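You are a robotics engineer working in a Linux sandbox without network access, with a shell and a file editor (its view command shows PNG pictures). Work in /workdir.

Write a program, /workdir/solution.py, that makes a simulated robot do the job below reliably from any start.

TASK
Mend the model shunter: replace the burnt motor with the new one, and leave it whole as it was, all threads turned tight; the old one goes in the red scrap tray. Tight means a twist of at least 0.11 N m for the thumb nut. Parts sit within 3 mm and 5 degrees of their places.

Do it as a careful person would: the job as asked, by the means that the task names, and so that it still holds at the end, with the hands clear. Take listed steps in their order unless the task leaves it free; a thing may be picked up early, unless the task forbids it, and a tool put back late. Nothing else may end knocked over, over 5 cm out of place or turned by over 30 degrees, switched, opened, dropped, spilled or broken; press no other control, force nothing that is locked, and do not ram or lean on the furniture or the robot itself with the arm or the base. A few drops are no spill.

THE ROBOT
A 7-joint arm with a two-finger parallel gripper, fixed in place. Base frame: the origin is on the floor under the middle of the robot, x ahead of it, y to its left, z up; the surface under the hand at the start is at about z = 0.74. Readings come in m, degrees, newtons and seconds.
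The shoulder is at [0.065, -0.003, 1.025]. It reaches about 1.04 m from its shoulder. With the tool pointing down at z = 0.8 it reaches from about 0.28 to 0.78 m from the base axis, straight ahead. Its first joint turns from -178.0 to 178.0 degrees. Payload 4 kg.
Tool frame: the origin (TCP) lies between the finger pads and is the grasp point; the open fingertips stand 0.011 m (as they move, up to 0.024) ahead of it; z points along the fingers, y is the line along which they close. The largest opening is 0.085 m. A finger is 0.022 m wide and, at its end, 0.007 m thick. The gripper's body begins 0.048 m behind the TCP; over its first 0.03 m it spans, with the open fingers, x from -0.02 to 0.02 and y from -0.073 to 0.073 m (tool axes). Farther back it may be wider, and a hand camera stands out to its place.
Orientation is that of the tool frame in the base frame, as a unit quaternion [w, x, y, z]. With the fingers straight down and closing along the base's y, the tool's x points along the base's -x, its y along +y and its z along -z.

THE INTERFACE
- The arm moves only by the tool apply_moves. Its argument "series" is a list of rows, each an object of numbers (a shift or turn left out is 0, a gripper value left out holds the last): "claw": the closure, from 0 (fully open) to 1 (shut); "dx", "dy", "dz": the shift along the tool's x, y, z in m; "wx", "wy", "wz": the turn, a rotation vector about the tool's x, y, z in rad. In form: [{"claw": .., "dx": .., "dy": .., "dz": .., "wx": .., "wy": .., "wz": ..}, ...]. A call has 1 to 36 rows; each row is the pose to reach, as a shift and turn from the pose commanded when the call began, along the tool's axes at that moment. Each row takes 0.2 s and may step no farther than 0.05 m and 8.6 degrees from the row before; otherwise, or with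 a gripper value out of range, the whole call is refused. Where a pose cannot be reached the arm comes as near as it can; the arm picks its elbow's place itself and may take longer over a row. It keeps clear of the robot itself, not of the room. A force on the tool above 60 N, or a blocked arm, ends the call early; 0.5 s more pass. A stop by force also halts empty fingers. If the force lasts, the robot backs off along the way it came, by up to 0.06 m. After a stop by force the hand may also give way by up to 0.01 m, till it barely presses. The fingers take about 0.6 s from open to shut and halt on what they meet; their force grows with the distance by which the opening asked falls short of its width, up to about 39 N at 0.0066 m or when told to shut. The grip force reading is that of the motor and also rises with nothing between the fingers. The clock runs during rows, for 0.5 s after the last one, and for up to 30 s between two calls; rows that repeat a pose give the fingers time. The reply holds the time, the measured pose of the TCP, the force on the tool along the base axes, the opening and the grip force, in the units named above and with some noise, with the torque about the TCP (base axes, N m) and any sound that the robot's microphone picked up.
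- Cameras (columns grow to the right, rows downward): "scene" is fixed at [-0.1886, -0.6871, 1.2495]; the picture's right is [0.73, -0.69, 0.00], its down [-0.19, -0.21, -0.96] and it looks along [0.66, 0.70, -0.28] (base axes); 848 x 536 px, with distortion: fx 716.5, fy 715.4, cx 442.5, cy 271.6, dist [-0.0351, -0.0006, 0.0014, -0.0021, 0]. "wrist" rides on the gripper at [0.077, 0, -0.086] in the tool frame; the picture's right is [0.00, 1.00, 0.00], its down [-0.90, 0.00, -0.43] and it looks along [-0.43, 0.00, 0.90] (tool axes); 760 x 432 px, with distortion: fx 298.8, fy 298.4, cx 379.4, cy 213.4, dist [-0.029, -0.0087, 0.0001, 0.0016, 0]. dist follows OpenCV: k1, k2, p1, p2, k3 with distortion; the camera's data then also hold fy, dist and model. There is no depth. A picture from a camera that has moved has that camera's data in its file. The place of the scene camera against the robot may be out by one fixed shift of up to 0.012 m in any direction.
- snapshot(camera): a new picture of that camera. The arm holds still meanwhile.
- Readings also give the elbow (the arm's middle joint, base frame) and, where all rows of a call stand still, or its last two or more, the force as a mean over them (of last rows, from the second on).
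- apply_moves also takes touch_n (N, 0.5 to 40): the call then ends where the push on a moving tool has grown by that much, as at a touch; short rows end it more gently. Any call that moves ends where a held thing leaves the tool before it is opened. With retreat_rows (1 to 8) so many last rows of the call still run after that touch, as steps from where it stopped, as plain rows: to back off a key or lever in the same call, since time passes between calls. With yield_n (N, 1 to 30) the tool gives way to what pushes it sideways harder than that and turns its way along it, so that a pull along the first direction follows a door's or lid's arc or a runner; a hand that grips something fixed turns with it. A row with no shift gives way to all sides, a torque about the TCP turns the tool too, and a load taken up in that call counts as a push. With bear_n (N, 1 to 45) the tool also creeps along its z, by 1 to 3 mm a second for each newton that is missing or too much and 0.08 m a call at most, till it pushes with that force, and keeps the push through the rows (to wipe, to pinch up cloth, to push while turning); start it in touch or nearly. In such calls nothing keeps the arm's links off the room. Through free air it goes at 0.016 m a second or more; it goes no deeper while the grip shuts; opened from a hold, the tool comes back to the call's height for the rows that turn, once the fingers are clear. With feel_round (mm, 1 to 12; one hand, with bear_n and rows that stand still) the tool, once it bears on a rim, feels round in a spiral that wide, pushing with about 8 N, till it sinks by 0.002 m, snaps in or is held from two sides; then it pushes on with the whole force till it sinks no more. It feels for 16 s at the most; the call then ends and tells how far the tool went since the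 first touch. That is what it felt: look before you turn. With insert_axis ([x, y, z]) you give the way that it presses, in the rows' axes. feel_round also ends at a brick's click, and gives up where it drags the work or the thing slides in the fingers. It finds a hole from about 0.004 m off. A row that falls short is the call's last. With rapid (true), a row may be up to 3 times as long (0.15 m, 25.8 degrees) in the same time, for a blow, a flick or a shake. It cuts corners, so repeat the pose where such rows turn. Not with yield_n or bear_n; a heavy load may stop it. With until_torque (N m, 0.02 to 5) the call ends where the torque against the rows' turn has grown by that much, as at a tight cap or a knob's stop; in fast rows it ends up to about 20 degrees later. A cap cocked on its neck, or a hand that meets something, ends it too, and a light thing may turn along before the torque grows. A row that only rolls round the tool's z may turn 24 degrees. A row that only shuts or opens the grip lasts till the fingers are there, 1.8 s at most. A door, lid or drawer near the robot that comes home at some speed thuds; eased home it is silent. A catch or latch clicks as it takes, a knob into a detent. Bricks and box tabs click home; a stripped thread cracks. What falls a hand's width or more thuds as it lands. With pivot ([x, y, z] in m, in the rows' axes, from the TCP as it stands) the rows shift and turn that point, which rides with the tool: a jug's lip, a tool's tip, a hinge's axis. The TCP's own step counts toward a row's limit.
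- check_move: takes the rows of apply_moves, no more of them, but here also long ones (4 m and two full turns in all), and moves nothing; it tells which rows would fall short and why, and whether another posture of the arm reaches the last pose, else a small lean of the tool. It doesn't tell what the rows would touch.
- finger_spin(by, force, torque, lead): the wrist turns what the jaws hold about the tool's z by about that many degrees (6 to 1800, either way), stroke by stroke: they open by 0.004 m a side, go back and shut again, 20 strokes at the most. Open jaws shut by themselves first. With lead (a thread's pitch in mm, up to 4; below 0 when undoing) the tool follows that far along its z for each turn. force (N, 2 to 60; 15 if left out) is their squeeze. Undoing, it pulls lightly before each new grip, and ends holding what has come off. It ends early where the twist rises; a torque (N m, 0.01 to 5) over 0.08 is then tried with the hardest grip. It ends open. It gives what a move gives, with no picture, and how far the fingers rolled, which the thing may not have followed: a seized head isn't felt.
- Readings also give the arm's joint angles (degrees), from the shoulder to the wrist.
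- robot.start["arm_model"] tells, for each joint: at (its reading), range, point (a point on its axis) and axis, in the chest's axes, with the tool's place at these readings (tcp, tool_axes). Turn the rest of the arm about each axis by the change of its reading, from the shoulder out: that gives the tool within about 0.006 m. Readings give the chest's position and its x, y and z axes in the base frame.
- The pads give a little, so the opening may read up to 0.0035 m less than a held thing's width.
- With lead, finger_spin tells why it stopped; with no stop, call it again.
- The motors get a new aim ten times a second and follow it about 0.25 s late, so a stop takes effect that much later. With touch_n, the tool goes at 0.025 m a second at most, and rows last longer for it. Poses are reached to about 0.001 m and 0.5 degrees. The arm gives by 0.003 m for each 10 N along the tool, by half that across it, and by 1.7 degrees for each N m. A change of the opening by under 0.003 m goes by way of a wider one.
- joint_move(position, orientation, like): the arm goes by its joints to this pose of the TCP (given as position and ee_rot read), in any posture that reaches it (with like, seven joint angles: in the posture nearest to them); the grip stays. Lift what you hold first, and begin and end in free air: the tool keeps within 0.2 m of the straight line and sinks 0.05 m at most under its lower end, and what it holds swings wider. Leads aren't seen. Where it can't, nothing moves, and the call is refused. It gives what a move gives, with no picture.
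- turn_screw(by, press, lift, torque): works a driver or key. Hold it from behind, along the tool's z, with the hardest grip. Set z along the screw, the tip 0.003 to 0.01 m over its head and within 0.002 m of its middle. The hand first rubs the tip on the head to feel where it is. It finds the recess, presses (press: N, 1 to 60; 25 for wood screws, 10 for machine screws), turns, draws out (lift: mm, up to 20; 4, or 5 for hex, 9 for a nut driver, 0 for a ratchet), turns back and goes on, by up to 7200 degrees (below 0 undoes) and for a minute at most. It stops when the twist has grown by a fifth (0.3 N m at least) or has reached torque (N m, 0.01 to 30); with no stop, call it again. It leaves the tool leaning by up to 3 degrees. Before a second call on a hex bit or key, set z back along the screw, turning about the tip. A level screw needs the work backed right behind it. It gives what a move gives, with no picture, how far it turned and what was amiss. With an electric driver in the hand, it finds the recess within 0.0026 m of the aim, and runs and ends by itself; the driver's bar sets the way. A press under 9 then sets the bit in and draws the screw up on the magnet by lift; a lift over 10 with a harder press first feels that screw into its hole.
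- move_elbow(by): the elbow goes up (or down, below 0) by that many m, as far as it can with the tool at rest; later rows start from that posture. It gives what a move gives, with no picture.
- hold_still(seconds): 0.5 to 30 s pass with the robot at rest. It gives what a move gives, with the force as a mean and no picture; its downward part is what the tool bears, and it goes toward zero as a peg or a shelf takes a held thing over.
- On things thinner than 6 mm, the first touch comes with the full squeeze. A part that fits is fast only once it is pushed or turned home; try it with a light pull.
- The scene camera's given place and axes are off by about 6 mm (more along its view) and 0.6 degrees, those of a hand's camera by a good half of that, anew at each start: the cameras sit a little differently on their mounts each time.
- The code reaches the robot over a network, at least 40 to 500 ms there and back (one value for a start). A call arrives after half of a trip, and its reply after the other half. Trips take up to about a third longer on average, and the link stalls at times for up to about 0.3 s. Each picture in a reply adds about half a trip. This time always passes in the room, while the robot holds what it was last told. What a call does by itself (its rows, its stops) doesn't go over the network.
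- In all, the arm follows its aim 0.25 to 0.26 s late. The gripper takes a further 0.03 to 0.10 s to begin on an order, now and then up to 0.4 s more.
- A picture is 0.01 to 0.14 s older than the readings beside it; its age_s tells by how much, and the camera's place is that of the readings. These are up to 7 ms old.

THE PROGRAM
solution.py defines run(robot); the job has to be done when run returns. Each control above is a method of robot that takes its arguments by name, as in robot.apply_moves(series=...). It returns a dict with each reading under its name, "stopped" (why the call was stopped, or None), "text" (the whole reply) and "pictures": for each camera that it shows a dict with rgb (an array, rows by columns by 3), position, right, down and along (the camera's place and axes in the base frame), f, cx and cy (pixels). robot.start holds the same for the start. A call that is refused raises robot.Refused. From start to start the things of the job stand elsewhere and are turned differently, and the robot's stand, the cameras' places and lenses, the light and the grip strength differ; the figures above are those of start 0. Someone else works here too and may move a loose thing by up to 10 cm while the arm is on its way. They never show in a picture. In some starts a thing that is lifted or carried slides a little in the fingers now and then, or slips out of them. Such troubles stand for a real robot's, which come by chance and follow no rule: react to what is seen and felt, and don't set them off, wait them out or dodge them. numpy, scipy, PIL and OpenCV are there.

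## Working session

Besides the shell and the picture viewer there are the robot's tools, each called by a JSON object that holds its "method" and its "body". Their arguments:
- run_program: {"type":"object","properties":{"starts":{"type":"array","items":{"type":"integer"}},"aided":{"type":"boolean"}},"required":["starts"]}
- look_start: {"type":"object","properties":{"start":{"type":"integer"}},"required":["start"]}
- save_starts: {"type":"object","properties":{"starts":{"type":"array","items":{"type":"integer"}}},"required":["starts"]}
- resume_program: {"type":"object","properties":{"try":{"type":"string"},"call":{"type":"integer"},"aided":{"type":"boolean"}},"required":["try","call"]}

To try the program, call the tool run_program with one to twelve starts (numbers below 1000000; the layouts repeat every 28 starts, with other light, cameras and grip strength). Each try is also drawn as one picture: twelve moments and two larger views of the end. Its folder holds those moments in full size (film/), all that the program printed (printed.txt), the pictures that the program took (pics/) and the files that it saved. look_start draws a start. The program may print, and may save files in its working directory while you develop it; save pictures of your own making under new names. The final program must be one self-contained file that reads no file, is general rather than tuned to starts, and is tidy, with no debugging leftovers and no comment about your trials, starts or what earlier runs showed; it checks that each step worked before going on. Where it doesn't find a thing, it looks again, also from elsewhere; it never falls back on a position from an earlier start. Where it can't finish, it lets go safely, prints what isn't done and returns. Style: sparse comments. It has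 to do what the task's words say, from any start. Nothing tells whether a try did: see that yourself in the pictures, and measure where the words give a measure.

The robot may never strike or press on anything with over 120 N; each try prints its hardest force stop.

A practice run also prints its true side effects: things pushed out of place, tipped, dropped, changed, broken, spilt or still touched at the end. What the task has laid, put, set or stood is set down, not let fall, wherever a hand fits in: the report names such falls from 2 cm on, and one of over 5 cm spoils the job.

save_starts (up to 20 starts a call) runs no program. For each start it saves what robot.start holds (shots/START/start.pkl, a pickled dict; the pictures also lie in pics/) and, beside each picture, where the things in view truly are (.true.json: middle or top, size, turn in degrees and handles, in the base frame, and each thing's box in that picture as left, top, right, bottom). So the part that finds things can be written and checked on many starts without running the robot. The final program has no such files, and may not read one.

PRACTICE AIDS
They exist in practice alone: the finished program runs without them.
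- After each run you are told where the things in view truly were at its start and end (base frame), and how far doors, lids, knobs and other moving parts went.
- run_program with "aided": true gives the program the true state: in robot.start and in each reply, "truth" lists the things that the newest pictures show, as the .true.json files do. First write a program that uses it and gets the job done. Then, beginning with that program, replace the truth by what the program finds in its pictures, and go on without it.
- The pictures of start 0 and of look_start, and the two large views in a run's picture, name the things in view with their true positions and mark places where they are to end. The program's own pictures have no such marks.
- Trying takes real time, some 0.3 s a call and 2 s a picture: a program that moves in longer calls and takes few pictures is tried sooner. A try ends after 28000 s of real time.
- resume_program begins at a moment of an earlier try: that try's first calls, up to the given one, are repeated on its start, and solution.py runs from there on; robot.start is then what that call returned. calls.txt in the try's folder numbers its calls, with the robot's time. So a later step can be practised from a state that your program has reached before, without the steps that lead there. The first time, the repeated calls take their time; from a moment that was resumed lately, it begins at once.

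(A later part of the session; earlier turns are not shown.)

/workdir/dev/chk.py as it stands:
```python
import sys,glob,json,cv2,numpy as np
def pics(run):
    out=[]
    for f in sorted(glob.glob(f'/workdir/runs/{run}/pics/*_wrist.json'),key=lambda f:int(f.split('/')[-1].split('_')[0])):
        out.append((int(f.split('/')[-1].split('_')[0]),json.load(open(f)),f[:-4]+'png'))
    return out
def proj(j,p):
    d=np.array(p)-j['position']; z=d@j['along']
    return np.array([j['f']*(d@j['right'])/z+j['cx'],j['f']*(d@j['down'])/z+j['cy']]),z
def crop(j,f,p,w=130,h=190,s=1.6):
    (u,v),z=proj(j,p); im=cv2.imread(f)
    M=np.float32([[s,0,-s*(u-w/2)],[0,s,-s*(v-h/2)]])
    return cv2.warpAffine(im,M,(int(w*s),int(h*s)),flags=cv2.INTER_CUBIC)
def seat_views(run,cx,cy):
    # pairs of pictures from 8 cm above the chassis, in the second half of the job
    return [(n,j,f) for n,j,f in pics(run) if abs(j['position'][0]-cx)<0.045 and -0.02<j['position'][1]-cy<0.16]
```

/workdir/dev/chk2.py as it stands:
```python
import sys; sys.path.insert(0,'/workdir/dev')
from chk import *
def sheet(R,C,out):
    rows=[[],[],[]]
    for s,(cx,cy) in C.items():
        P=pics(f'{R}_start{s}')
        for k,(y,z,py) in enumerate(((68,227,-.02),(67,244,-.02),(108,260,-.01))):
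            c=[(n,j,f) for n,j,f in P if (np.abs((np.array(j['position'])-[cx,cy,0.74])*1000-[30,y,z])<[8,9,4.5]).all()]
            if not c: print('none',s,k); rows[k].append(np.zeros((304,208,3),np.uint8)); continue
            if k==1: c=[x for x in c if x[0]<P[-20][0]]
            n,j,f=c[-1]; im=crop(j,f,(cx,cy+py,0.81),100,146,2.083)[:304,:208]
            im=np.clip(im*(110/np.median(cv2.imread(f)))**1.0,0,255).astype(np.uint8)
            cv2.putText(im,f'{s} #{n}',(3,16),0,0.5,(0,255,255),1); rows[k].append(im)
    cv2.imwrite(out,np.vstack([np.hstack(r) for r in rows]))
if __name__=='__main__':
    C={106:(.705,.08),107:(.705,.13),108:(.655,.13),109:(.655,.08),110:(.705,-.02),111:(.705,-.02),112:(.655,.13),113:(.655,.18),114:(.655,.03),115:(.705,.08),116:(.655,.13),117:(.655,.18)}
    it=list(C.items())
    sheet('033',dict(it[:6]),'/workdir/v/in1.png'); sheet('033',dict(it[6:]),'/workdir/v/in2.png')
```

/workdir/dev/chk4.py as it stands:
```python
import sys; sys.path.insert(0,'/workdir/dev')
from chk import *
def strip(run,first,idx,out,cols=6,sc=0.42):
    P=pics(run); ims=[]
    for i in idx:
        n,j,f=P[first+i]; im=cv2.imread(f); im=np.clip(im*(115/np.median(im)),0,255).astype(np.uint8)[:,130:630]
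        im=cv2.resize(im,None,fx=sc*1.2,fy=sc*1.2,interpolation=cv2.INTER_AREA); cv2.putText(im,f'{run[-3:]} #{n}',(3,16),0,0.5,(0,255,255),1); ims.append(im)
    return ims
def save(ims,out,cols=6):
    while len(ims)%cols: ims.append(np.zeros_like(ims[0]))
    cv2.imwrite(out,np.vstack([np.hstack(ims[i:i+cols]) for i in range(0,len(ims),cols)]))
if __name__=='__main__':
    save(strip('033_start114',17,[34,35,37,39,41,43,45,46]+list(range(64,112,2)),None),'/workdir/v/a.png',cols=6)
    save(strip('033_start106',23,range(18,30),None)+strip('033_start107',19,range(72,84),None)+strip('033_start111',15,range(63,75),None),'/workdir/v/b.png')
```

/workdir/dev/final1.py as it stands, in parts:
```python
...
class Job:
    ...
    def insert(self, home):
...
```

View /workdir/v/a.png

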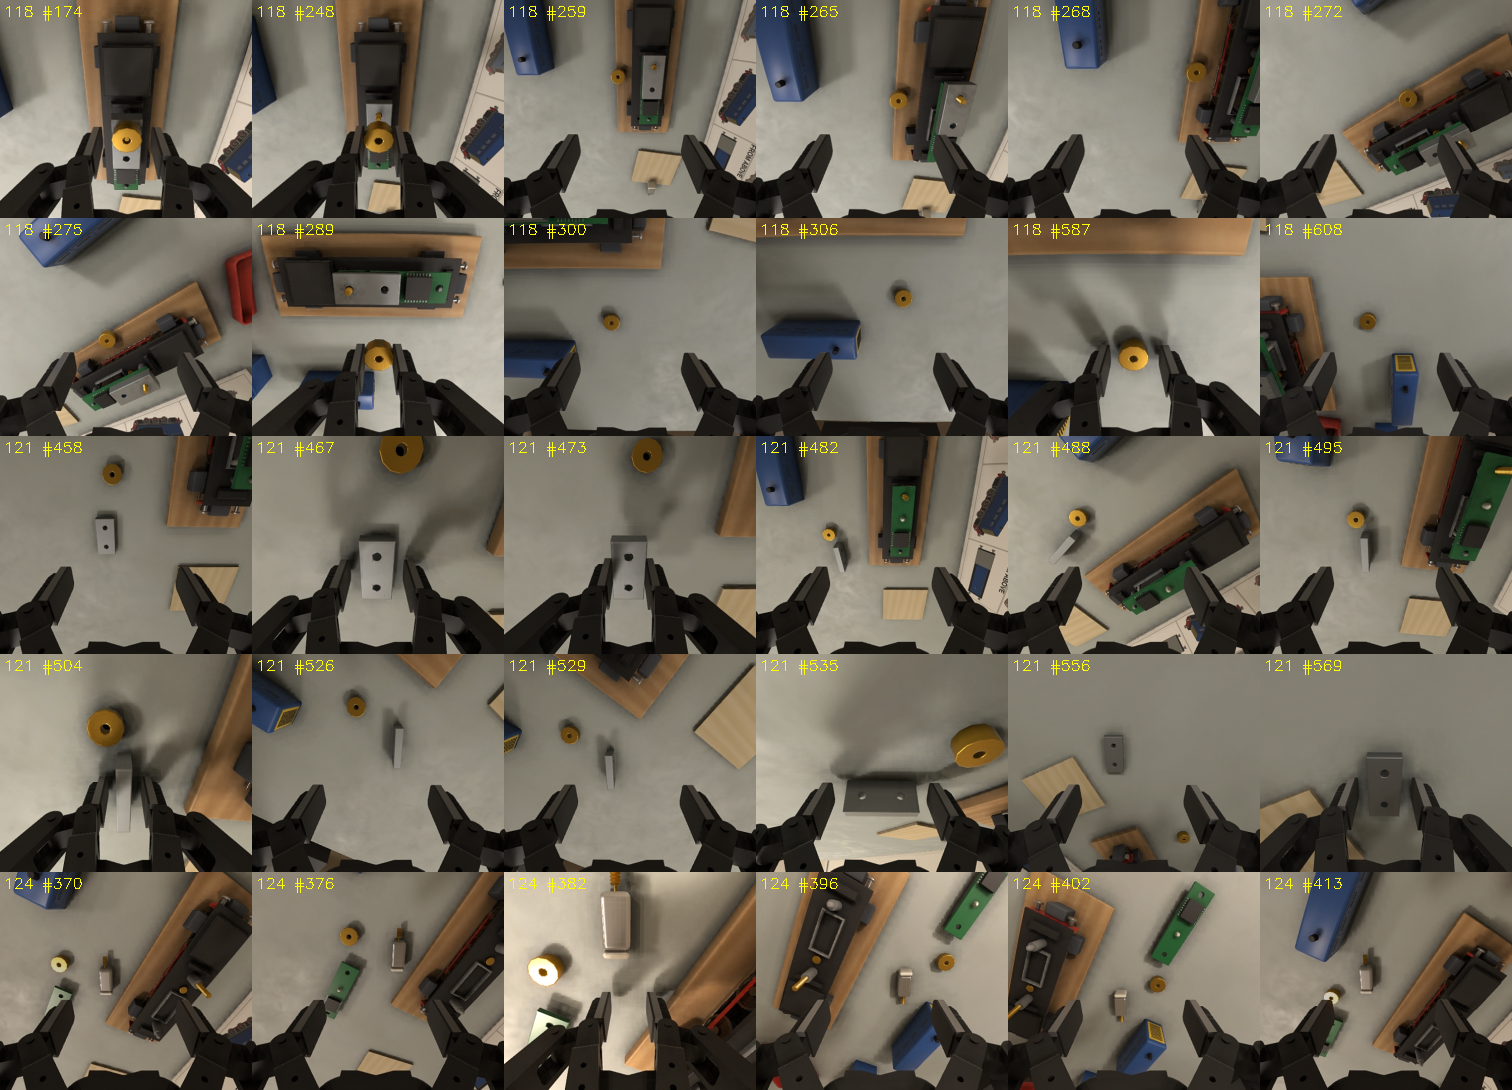

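View /workdir/v/b.png

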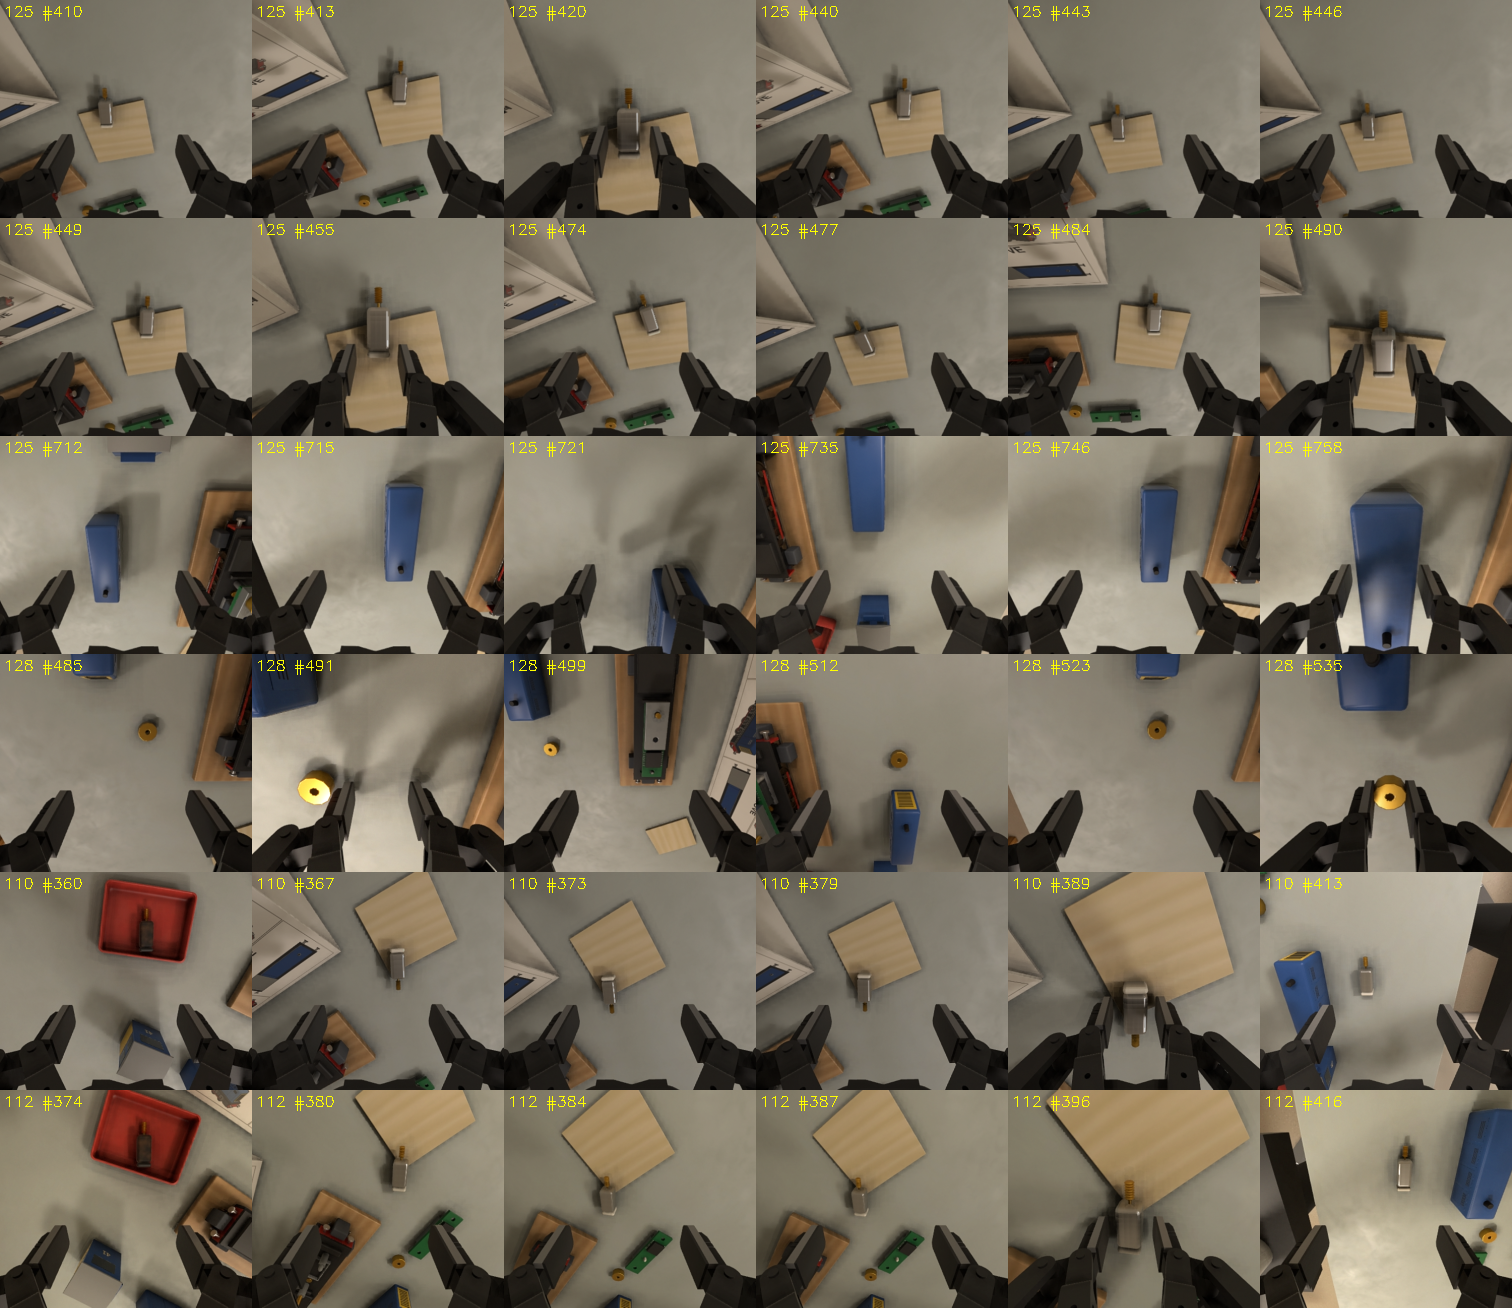

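{"method": "run_program", "body": {"starts": [130,131,132,133,4711,20983,77777,150001,314159,505050,812345,999331], "aided": false}}

```text
start 130: the program ran to its end; ended at 1242 s after 708 calls; force stops 0; side effects: none; picture: runs/035_start130/film.png
truly, at the start (base frame, m): new motor middle [0.635, -0.24, 0.75], turned 138.0 degrees; long bonnet middle [0.705, 0.051, 0.824], turned -90.0 degrees; shunter cab middle [0.705, 0.141, 0.829], turned -90.0 degrees; red scrap tray top [0.703, 0.381, 0.744], turned -119.0 degrees
truly, at the end (base frame, m): long bonnet middle [0.706, 0.051, 0.824], turned -90.0 degrees; shunter cab middle [0.706, 0.141, 0.829], turned -90.0 degrees; burnt motor middle [0.696, 0.379, 0.754], turned -149.0 degrees; red scrap tray top [0.703, 0.381, 0.744], turned -119.0 degrees; shunter chassis middle [0.706, 0.08, 0.798], turned -90.0 degrees; service cradle middle [0.705, 0.08, 0.762], turned -90.0 degrees; spares board middle [0.749, -0.235, 0.743], turned -111.0 degrees
The shunter is mended and the burnt motor lies in the scrap tray.

start 131: the program ran to its end; ended at 1147 s after 681 calls; force stops 0; side effects: none; picture: runs/035_start131/film.png
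truly, at the start (base frame, m): new motor middle [0.705, -0.312, 0.753], turned 123.0 degrees; long bonnet middle [0.705, 0.001, 0.824], turned -90.0 degrees; shunter cab middle [0.705, 0.091, 0.829], turned -90.0 degrees; red scrap tray top [0.755, 0.346, 0.744], turned -98.0 degrees
truly, at the end (base frame, m): long bonnet middle [0.706, 0.002, 0.824], turned -90.0 degrees; shunter cab middle [0.705, 0.091, 0.829], turned -90.0 degrees; burnt motor middle [0.749, 0.342, 0.754], turned -154.0 degrees; red scrap tray top [0.755, 0.346, 0.744], turned -98.0 degrees; shunter chassis middle [0.705, 0.03, 0.798], turned -90.0 degrees; service cradle middle [0.705, 0.03, 0.762], turned -90.0 degrees
The shunter is mended and the burnt motor lies in the scrap tray.

start 132: the program ran to its end; ended at 1104 s after 623 calls; force stops 0; side effects: none; picture: runs/035_start132/film.png
truly, at the start (base frame, m): new motor middle [0.746, -0.008, 0.75], turned 66.0 degrees; long bonnet middle [0.655, 0.101, 0.824], turned -90.0 degrees; shunter cab middle [0.655, 0.191, 0.829], turned -90.0 degrees; red scrap tray top [0.696, 0.409, 0.744], turned -92.0 degrees; shunter chassis middle [0.655, 0.13, 0.798], turned -90.0 degrees; service cradle middle [0.655, 0.13, 0.762], turned -90.0 degrees; spares board middle [0.678, -0.173, 0.743], turned -72.0 degrees
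truly, at the end (base frame, m): long bonnet middle [0.656, 0.101, 0.824], turned -90.0 degrees; shunter cab middle [0.655, 0.191, 0.829], turned -90.0 degrees; burnt motor middle [0.688, 0.403, 0.754], turned -147.0 degrees; red scrap tray top [0.696, 0.409, 0.744], turned -92.0 degrees; shunter chassis middle [0.655, 0.131, 0.798], turned -90.0 degrees; service cradle middle [0.655, 0.13, 0.762], turned -90.0 degrees; spares board middle [0.678, -0.173, 0.743], turned -72.0 degrees
The shunter is mended and the burnt motor lies in the scrap tray.

start 133: the program ran to its end; ended at 1452 s after 726 calls; force stops 0; side effects: none; picture: runs/035_start133/film.png
truly, at the start (base frame, m): new motor middle [0.759, -0.134, 0.757], turned 56.0 degrees; long bonnet middle [0.705, 0.051, 0.824], turned -90.0 degrees; shunter cab middle [0.705, 0.141, 0.829], turned -90.0 degrees; red scrap tray top [0.747, 0.393, 0.744], turned -83.0 degrees
truly, at the end (base frame, m): long bonnet middle [0.705, 0.051, 0.824], turned -90.0 degrees; shunter cab middle [0.705, 0.141, 0.829], turned -90.0 degrees; burnt motor middle [0.742, 0.389, 0.754], turned -151.0 degrees; red scrap tray top [0.747, 0.393, 0.744], turned -83.0 degrees; shunter chassis middle [0.705, 0.08, 0.798], turned -90.0 degrees; service cradle middle [0.705, 0.08, 0.762], turned -90.0 degrees; spares board middle [0.751, -0.185, 0.743], turned -94.0 degrees
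The shunter is mended and the burnt motor lies in the scrap tray.

start 4711: the program ran to its end; ended at 1197 s after 612 calls; force stops 0; side effects: none; picture: runs/035_start4711/film.png
truly, at the start (base frame, m): new motor middle [0.693, -0.178, 0.756], turned -68.0 degrees; long bonnet middle [0.705, 0.051, 0.824], turned -90.0 degrees; shunter cab middle [0.705, 0.141, 0.829], turned -90.0 degrees; shunter chassis middle [0.705, 0.08, 0.798], turned -90.0 degrees; service cradle middle [0.705, 0.08, 0.762], turned -90.0 degrees
truly, at the end (base frame, m): long bonnet middle [0.705, 0.051, 0.824], turned -90.0 degrees; shunter cab middle [0.705, 0.141, 0.829], turned -90.0 degrees; burnt motor middle [0.73, 0.308, 0.754], turned -156.0 degrees; shunter chassis middle [0.705, 0.08, 0.798], turned -90.0 degrees; service cradle middle [0.705, 0.08, 0.762], turned -90.0 degrees; spares board middle [0.748, -0.208, 0.743], turned -85.0 degrees
The shunter is mended and the burnt motor lies in the scrap tray.

start 20983: the program ran to its end; ended at 1088 s after 613 calls; force stops 0; side effects: none; picture: runs/035_start20983/film.png
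truly, at the start (base frame, m): new motor middle [0.729, -0.137, 0.756], turned 91.0 degrees; long bonnet middle [0.655, 0.101, 0.824], turned -90.0 degrees; shunter cab middle [0.655, 0.191, 0.829], turned -90.0 degrees; red scrap tray top [0.7, 0.39, 0.744], turned -77.0 degrees; shunter chassis middle [0.655, 0.13, 0.798], turned -90.0 degrees; service cradle middle [0.655, 0.13, 0.762], turned -90.0 degrees; scrap tray middle [0.7, 0.39, 0.752], turned -77.0 degrees
truly, at the end (base frame, m): long bonnet middle [0.656, 0.101, 0.824], turned -90.0 degrees; shunter cab middle [0.656, 0.191, 0.829], turned -90.0 degrees; burnt motor middle [0.696, 0.386, 0.754], turned -148.0 degrees; red scrap tray top [0.7, 0.39, 0.744], turned -77.0 degrees; shunter chassis middle [0.656, 0.13, 0.798], turned -90.0 degrees; service cradle middle [0.655, 0.13, 0.762], turned -90.0 degrees; spares board middle [0.715, -0.172, 0.743], turned -64.0 degrees
The shunter is mended and the burnt motor lies in the scrap tray.

start 77777: the program ran to its end; ended at 1125 s after 639 calls; force stops 0; side effects: none; picture: runs/035_start77777/film.png
truly, at the start (base frame, m): new motor middle [0.759, -0.134, 0.757], turned 56.0 degrees; long bonnet middle [0.705, 0.051, 0.824], turned -90.0 degrees; shunter cab middle [0.705, 0.141, 0.829], turned -90.0 degrees; red scrap tray top [0.747, 0.393, 0.744], turned -83.0 degrees; shunter chassis middle [0.705, 0.08, 0.798], turned -90.0 degrees; service cradle middle [0.705, 0.08, 0.762], turned -90.0 degrees
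truly, at the end (base frame, m): long bonnet middle [0.705, 0.051, 0.824], turned -90.0 degrees; shunter cab middle [0.705, 0.141, 0.829], turned -90.0 degrees; burnt motor middle [0.738, 0.388, 0.754], turned -150.0 degrees; red scrap tray top [0.747, 0.393, 0.744], turned -83.0 degrees; shunter chassis middle [0.705, 0.08, 0.798], turned -90.0 degrees; service cradle middle [0.705, 0.08, 0.762], turned -90.0 degrees; spares board middle [0.751, -0.185, 0.743], turned -94.0 degrees
The shunter is mended and the burnt motor lies in the scrap tray.

start 150001: the program ran to its end; ended at 1092 s after 657 calls; force stops 0; side effects: none; picture: runs/035_start150001/film.png
truly, at the start (base frame, m): new motor middle [0.601, -0.151, 0.75], turned -14.0 degrees; long bonnet middle [0.655, 0.151, 0.824], turned -90.0 degrees; shunter cab middle [0.655, 0.241, 0.829], turned -90.0 degrees; red scrap tray top [0.698, 0.416, 0.744], turned -90.0 degrees; spares board middle [0.721, -0.122, 0.743], turned -68.0 degrees
truly, at the end (base frame, m): long bonnet middle [0.656, 0.15, 0.824], turned -90.0 degrees; shunter cab middle [0.655, 0.24, 0.829], turned -89.0 degrees; burnt motor middle [0.691, 0.414, 0.754], turned -147.0 degrees; red scrap tray top [0.698, 0.416, 0.744], turned -90.0 degrees; shunter chassis middle [0.655, 0.18, 0.798], turned -90.0 degrees; service cradle middle [0.655, 0.18, 0.762], turned -90.0 degrees; spares board middle [0.721, -0.122, 0.743], turned -68.0 degrees
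The shunter is mended and the burnt motor lies in the scrap tray.

start 314159: the program ran to its end; ended at 1182 s after 641 calls; force stops 0; side effects: none; picture: runs/035_start314159/film.png
truly, at the start (base frame, m): new motor middle [0.665, -0.233, 0.75], turned -36.0 degrees; long bonnet middle [0.705, -0.049, 0.824], turned -90.0 degrees; shunter cab middle [0.705, 0.041, 0.829], turned -90.0 degrees; red scrap tray top [0.791, 0.298, 0.744], turned -82.0 degrees; shunter chassis middle [0.705, -0.02, 0.798], turned -90.0 degrees; service cradle middle [0.705, -0.02, 0.762], turned -90.0 degrees
truly, at the end (base frame, m): long bonnet middle [0.705, -0.05, 0.824], turned -90.0 degrees; shunter cab middle [0.705, 0.04, 0.829], turned -90.0 degrees; burnt motor middle [0.783, 0.296, 0.754], turned -158.0 degrees; red scrap tray top [0.791, 0.298, 0.744], turned -82.0 degrees; shunter chassis middle [0.705, -0.02, 0.798], turned -90.0 degrees; service cradle middle [0.705, -0.02, 0.762], turned -90.0 degrees
The shunter is mended and the burnt motor lies in the scrap tray.

start 505050: the program ran to its end; ended at 1077 s after 655 calls; force stops 0; side effects: none; picture: runs/035_start505050/film.png
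truly, at the start (base frame, m): new motor middle [0.707, -0.188, 0.756], turned -128.0 degrees; long bonnet middle [0.705, 0.001, 0.824], turned -90.0 degrees; shunter cab middle [0.705, 0.091, 0.829], turned -90.0 degrees; red scrap tray top [0.706, 0.334, 0.744], turned -102.0 degrees; shunter chassis middle [0.705, 0.03, 0.798], turned -90.0 degrees
truly, at the end (base frame, m): long bonnet middle [0.705, 0.002, 0.824], turned -90.0 degrees; shunter cab middle [0.705, 0.091, 0.829], turned -90.0 degrees; burnt motor middle [0.7, 0.332, 0.754], turned -153.0 degrees; red scrap tray top [0.706, 0.334, 0.744], turned -102.0 degrees; shunter chassis middle [0.705, 0.031, 0.798], turned -90.0 degrees; service cradle middle [0.705, 0.03, 0.762], turned -90.0 degrees; spares board middle [0.705, -0.241, 0.743], turned -93.0 degrees
The shunter is mended and the burnt motor lies in the scrap tray.

start 812345: the program ran to its end; ended at 1111 s after 656 calls; force stops 0; side effects: none; picture: runs/035_start812345/film.png
truly, at the start (base frame, m): new motor middle [0.648, -0.144, 0.756], turned 41.0 degrees; long bonnet middle [0.655, 0.051, 0.824], turned -90.0 degrees; shunter cab middle [0.655, 0.141, 0.829], turned -90.0 degrees; red scrap tray top [0.687, 0.376, 0.744], turned -85.0 degrees
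truly, at the end (base frame, m): long bonnet middle [0.656, 0.051, 0.824], turned -90.0 degrees; shunter cab middle [0.655, 0.14, 0.829], turned -90.0 degrees; burnt motor middle [0.679, 0.371, 0.754], turned -149.0 degrees; red scrap tray top [0.687, 0.376, 0.744], turned -85.0 degrees; shunter chassis middle [0.655, 0.08, 0.798], turned -90.0 degrees; service cradle middle [0.655, 0.08, 0.762], turned -90.0 degrees; spares board middle [0.688, -0.191, 0.743], turned -90.0 degrees; shunter leaflet middle [0.889, 0.081, 0.873], turned -85.0 degrees
The shunter is mended and the burnt motor lies in the scrap tray.

start 999331: the program ran to its end; ended at 1233 s after 657 calls; force stops 0; side effects: none; picture: runs/035_start999331/film.png
truly, at the start (base frame, m): new motor middle [0.729, -0.137, 0.756], turned 91.0 degrees; long bonnet middle [0.655, 0.101, 0.824], turned -90.0 degrees; shunter cab middle [0.655, 0.191, 0.829], turned -90.0 degrees; red scrap tray top [0.7, 0.39, 0.744], turned -77.0 degrees; shunter chassis middle [0.655, 0.13, 0.798], turned -90.0 degrees; service cradle middle [0.655, 0.13, 0.762], turned -90.0 degrees
truly, at the end (base frame, m): long bonnet middle [0.655, 0.1, 0.824], turned -90.0 degrees; shunter cab middle [0.655, 0.19, 0.829], turned -90.0 degrees; burnt motor middle [0.692, 0.387, 0.754], turned -148.0 degrees; shunter chassis middle [0.656, 0.13, 0.798], turned -90.0 degrees; service cradle middle [0.655, 0.13, 0.762], turned -90.0 degrees; spares board middle [0.715, -0.172, 0.743], turned -64.0 degrees
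The shunter is mended and the burnt motor lies in the scrap tray.
```

```bash
cd /workdir && cat > dev/chk7.py <<'EOF'
import sys; sys.path.insert(0,'/workdir/dev')
from chk2 import *
C={130:(.705,.08),131:(.705,.03),132:(.655,.13),133:(.705,.08),4711:(.705,.08),20983:(.655,.13),77777:(.705,.08),150001:(.655,.18),314159:(.705,-.02),505050:(.705,.03),812345:(.655,.08),999331:(.655,.13)}
it=list(C.items())
sheet('035',dict(it[:6]),'/workdir/v/in1.png'); sheet('035',dict(it[6:]),'/workdir/v/in2.png')
for s,(cx,cy) in C.items():
    P=pics(f'035_start{s}')
    Q=np.array([(np.array(j['position'])-[cx,cy,0.74])*1000 for n,j,f in P])
    first=next(i for i in range(9,len(Q)) if abs(abs(Q[i,0])-30)<6 and abs(Q[i,2]-253)<6)
    print(s,'before cab',first,'after',len(Q)-first, ''.join('S' if abs(q[0])<40 and 0<q[1]<200 and q[2]<300 else 'H' if q[2]>330 else '.' for q in Q[first:]))
EOF
python3 dev/chk7.py; md5sum solution.py dev/final1.py
```

```text
130 before cab 19 after 100 SSSS..SSSS..SSSS..SSSS..SSSS..SSSS........SSS....SSS....SSS....SSS....SS................SSS....SSSSS
131 before cab 21 after 88 SSSS..SSSS..SSSS..SSSS..SSSS..SSSS..............SSS....SSS....SSS....SSS....SSS....SSSSS
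132 before cab 19 after 82 SSSS..SSSS..SSSS..SSSS..SSSS..SSSS........SSS....SSS....SSS....SSS....SSS....SSSSS
133 before cab 19 after 100 SSSSSS...S............SSSS..SSSS..SSSS..SSSS..SSSS..........SSS....SSS....SSS....SSS....SSS....SSSSS
4711 before cab 15 after 82 SSSS..SSSS..SSSS..SSSS..SSSS..SSSS........SSS....SSS....SSS....SSS....SSS....SSSSS
20983 before cab 19 after 84 SSSS..SSSS..SSSS..SSSS..SSSS..SSSS..........SSS....SSS....SSS....SSS....SSS....SSSSS
77777 before cab 19 after 86 SSSS..SSSS..SSSS..SSSS..SSSS..SSSS............SSS....SSS....SSS....SSS....SSS....SSSSS
150001 before cab 9 after 98 ..HHHHHHHHHHSSSS..SSSS..SSSS..SSSS..SSSS..SSSS............SSS....SSS....SSS....SSS....SSS....SSSSS
314159 before cab 15 after 86 SSSS..SSSS..SSSS..SSSS..SSSS..SSSS............SSS....SSS....SSS....SSS....SSS....SSSSS
505050 before cab 15 after 89 SSSS..SSSS..SSSS..SSSS..SSSS..SSSS........SSS....SSS....SSS....SSS...SS......SSS....SSSSS
812345 before cab 19 after 93 SSSS..SSSS..SSSS..SSSS..SSSS..SSSS............SSS....SSS....SSS....SSS....SSS...SS......SSSSS
999331 before cab 19 after 84 SSSS..SSSS..SSSS..SSSS..SSSS..SSSS..........SSS....SSS....SSS....SSS....SSS....SSSSS
1be3b7b1bf7f8ec393e40a08e695ddf5  solution.py
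1be3b7b1bf7f8ec393e40a08e695ddf5  dev/final1.py
```

View /workdir/v/in1.png

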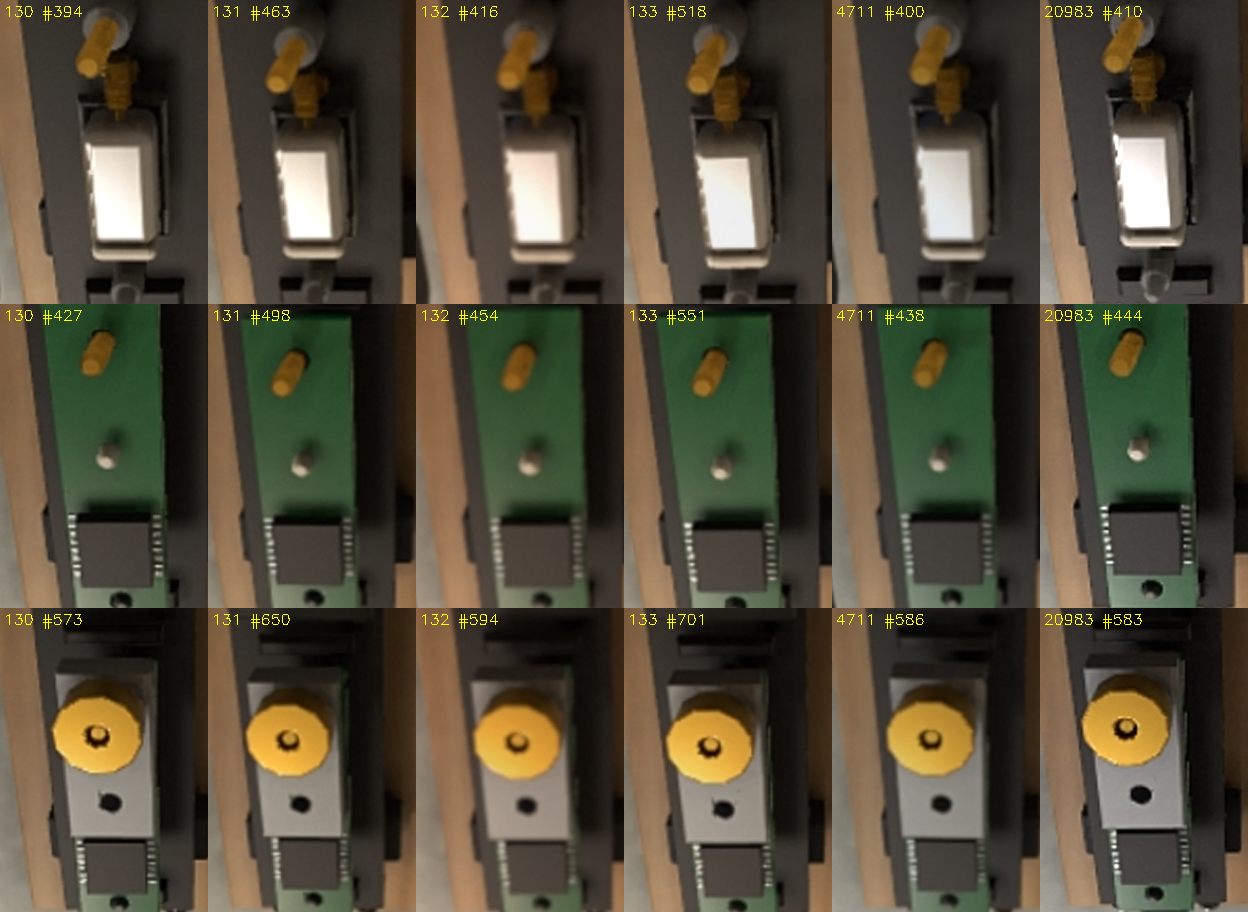

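View /workdir/v/in2.png

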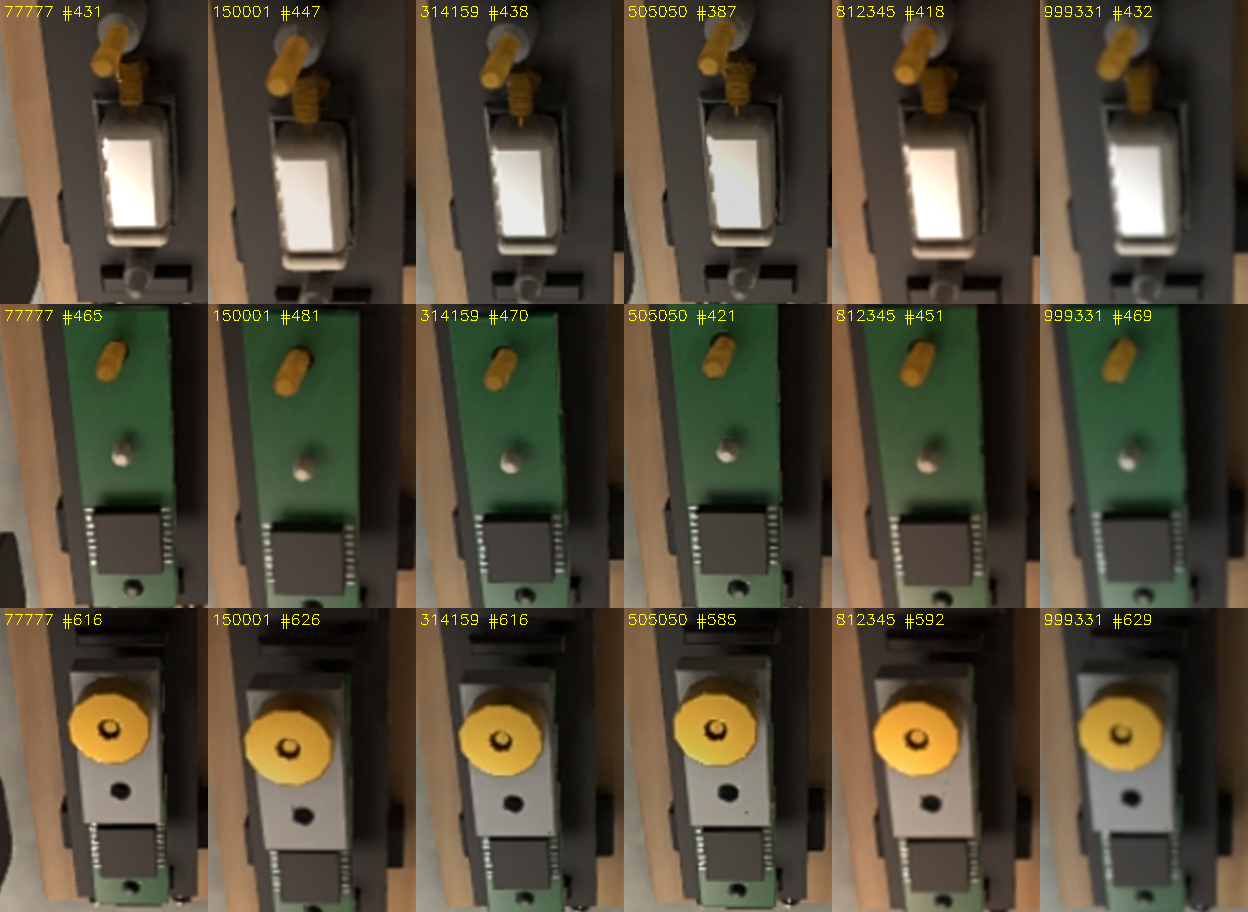

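```bash
cd /workdir && cat > dev/chk8.py <<'EOF'
import sys; sys.path.insert(0,'/workdir/dev')
from chk4 import *
save(strip('035_start130',19,[67,68,69,70,72,74,76,78,80,82,84,86],None)+strip('035_start133',19,[2,3,4,6,8,9,10,12,14,16,18,20],None)+strip('035_start505050',15,[67,68,69,72,74,76],None)+strip('035_start812345',19,[78,79,80,83,85,87],None),'/workdir/v/a.png')
EOF
python3 dev/chk8.py
```

```text
(no output)
```

View /workdir/v/a.png

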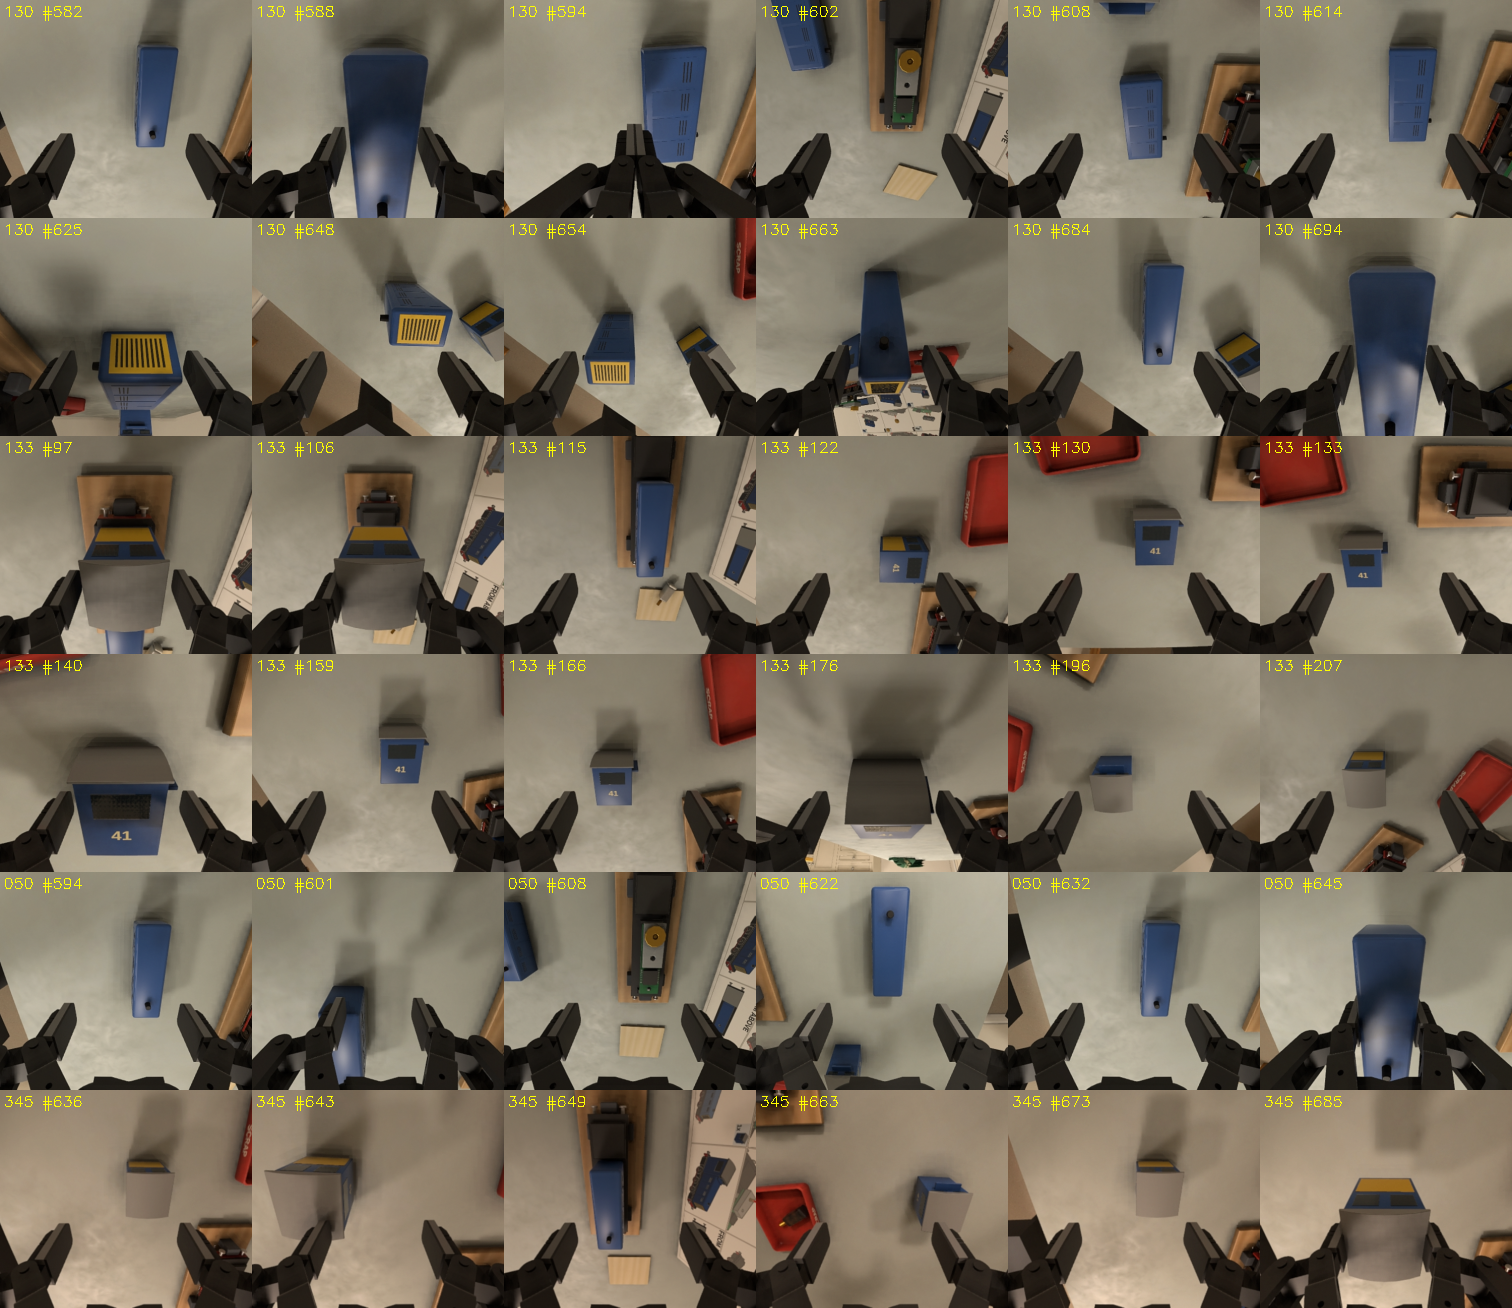

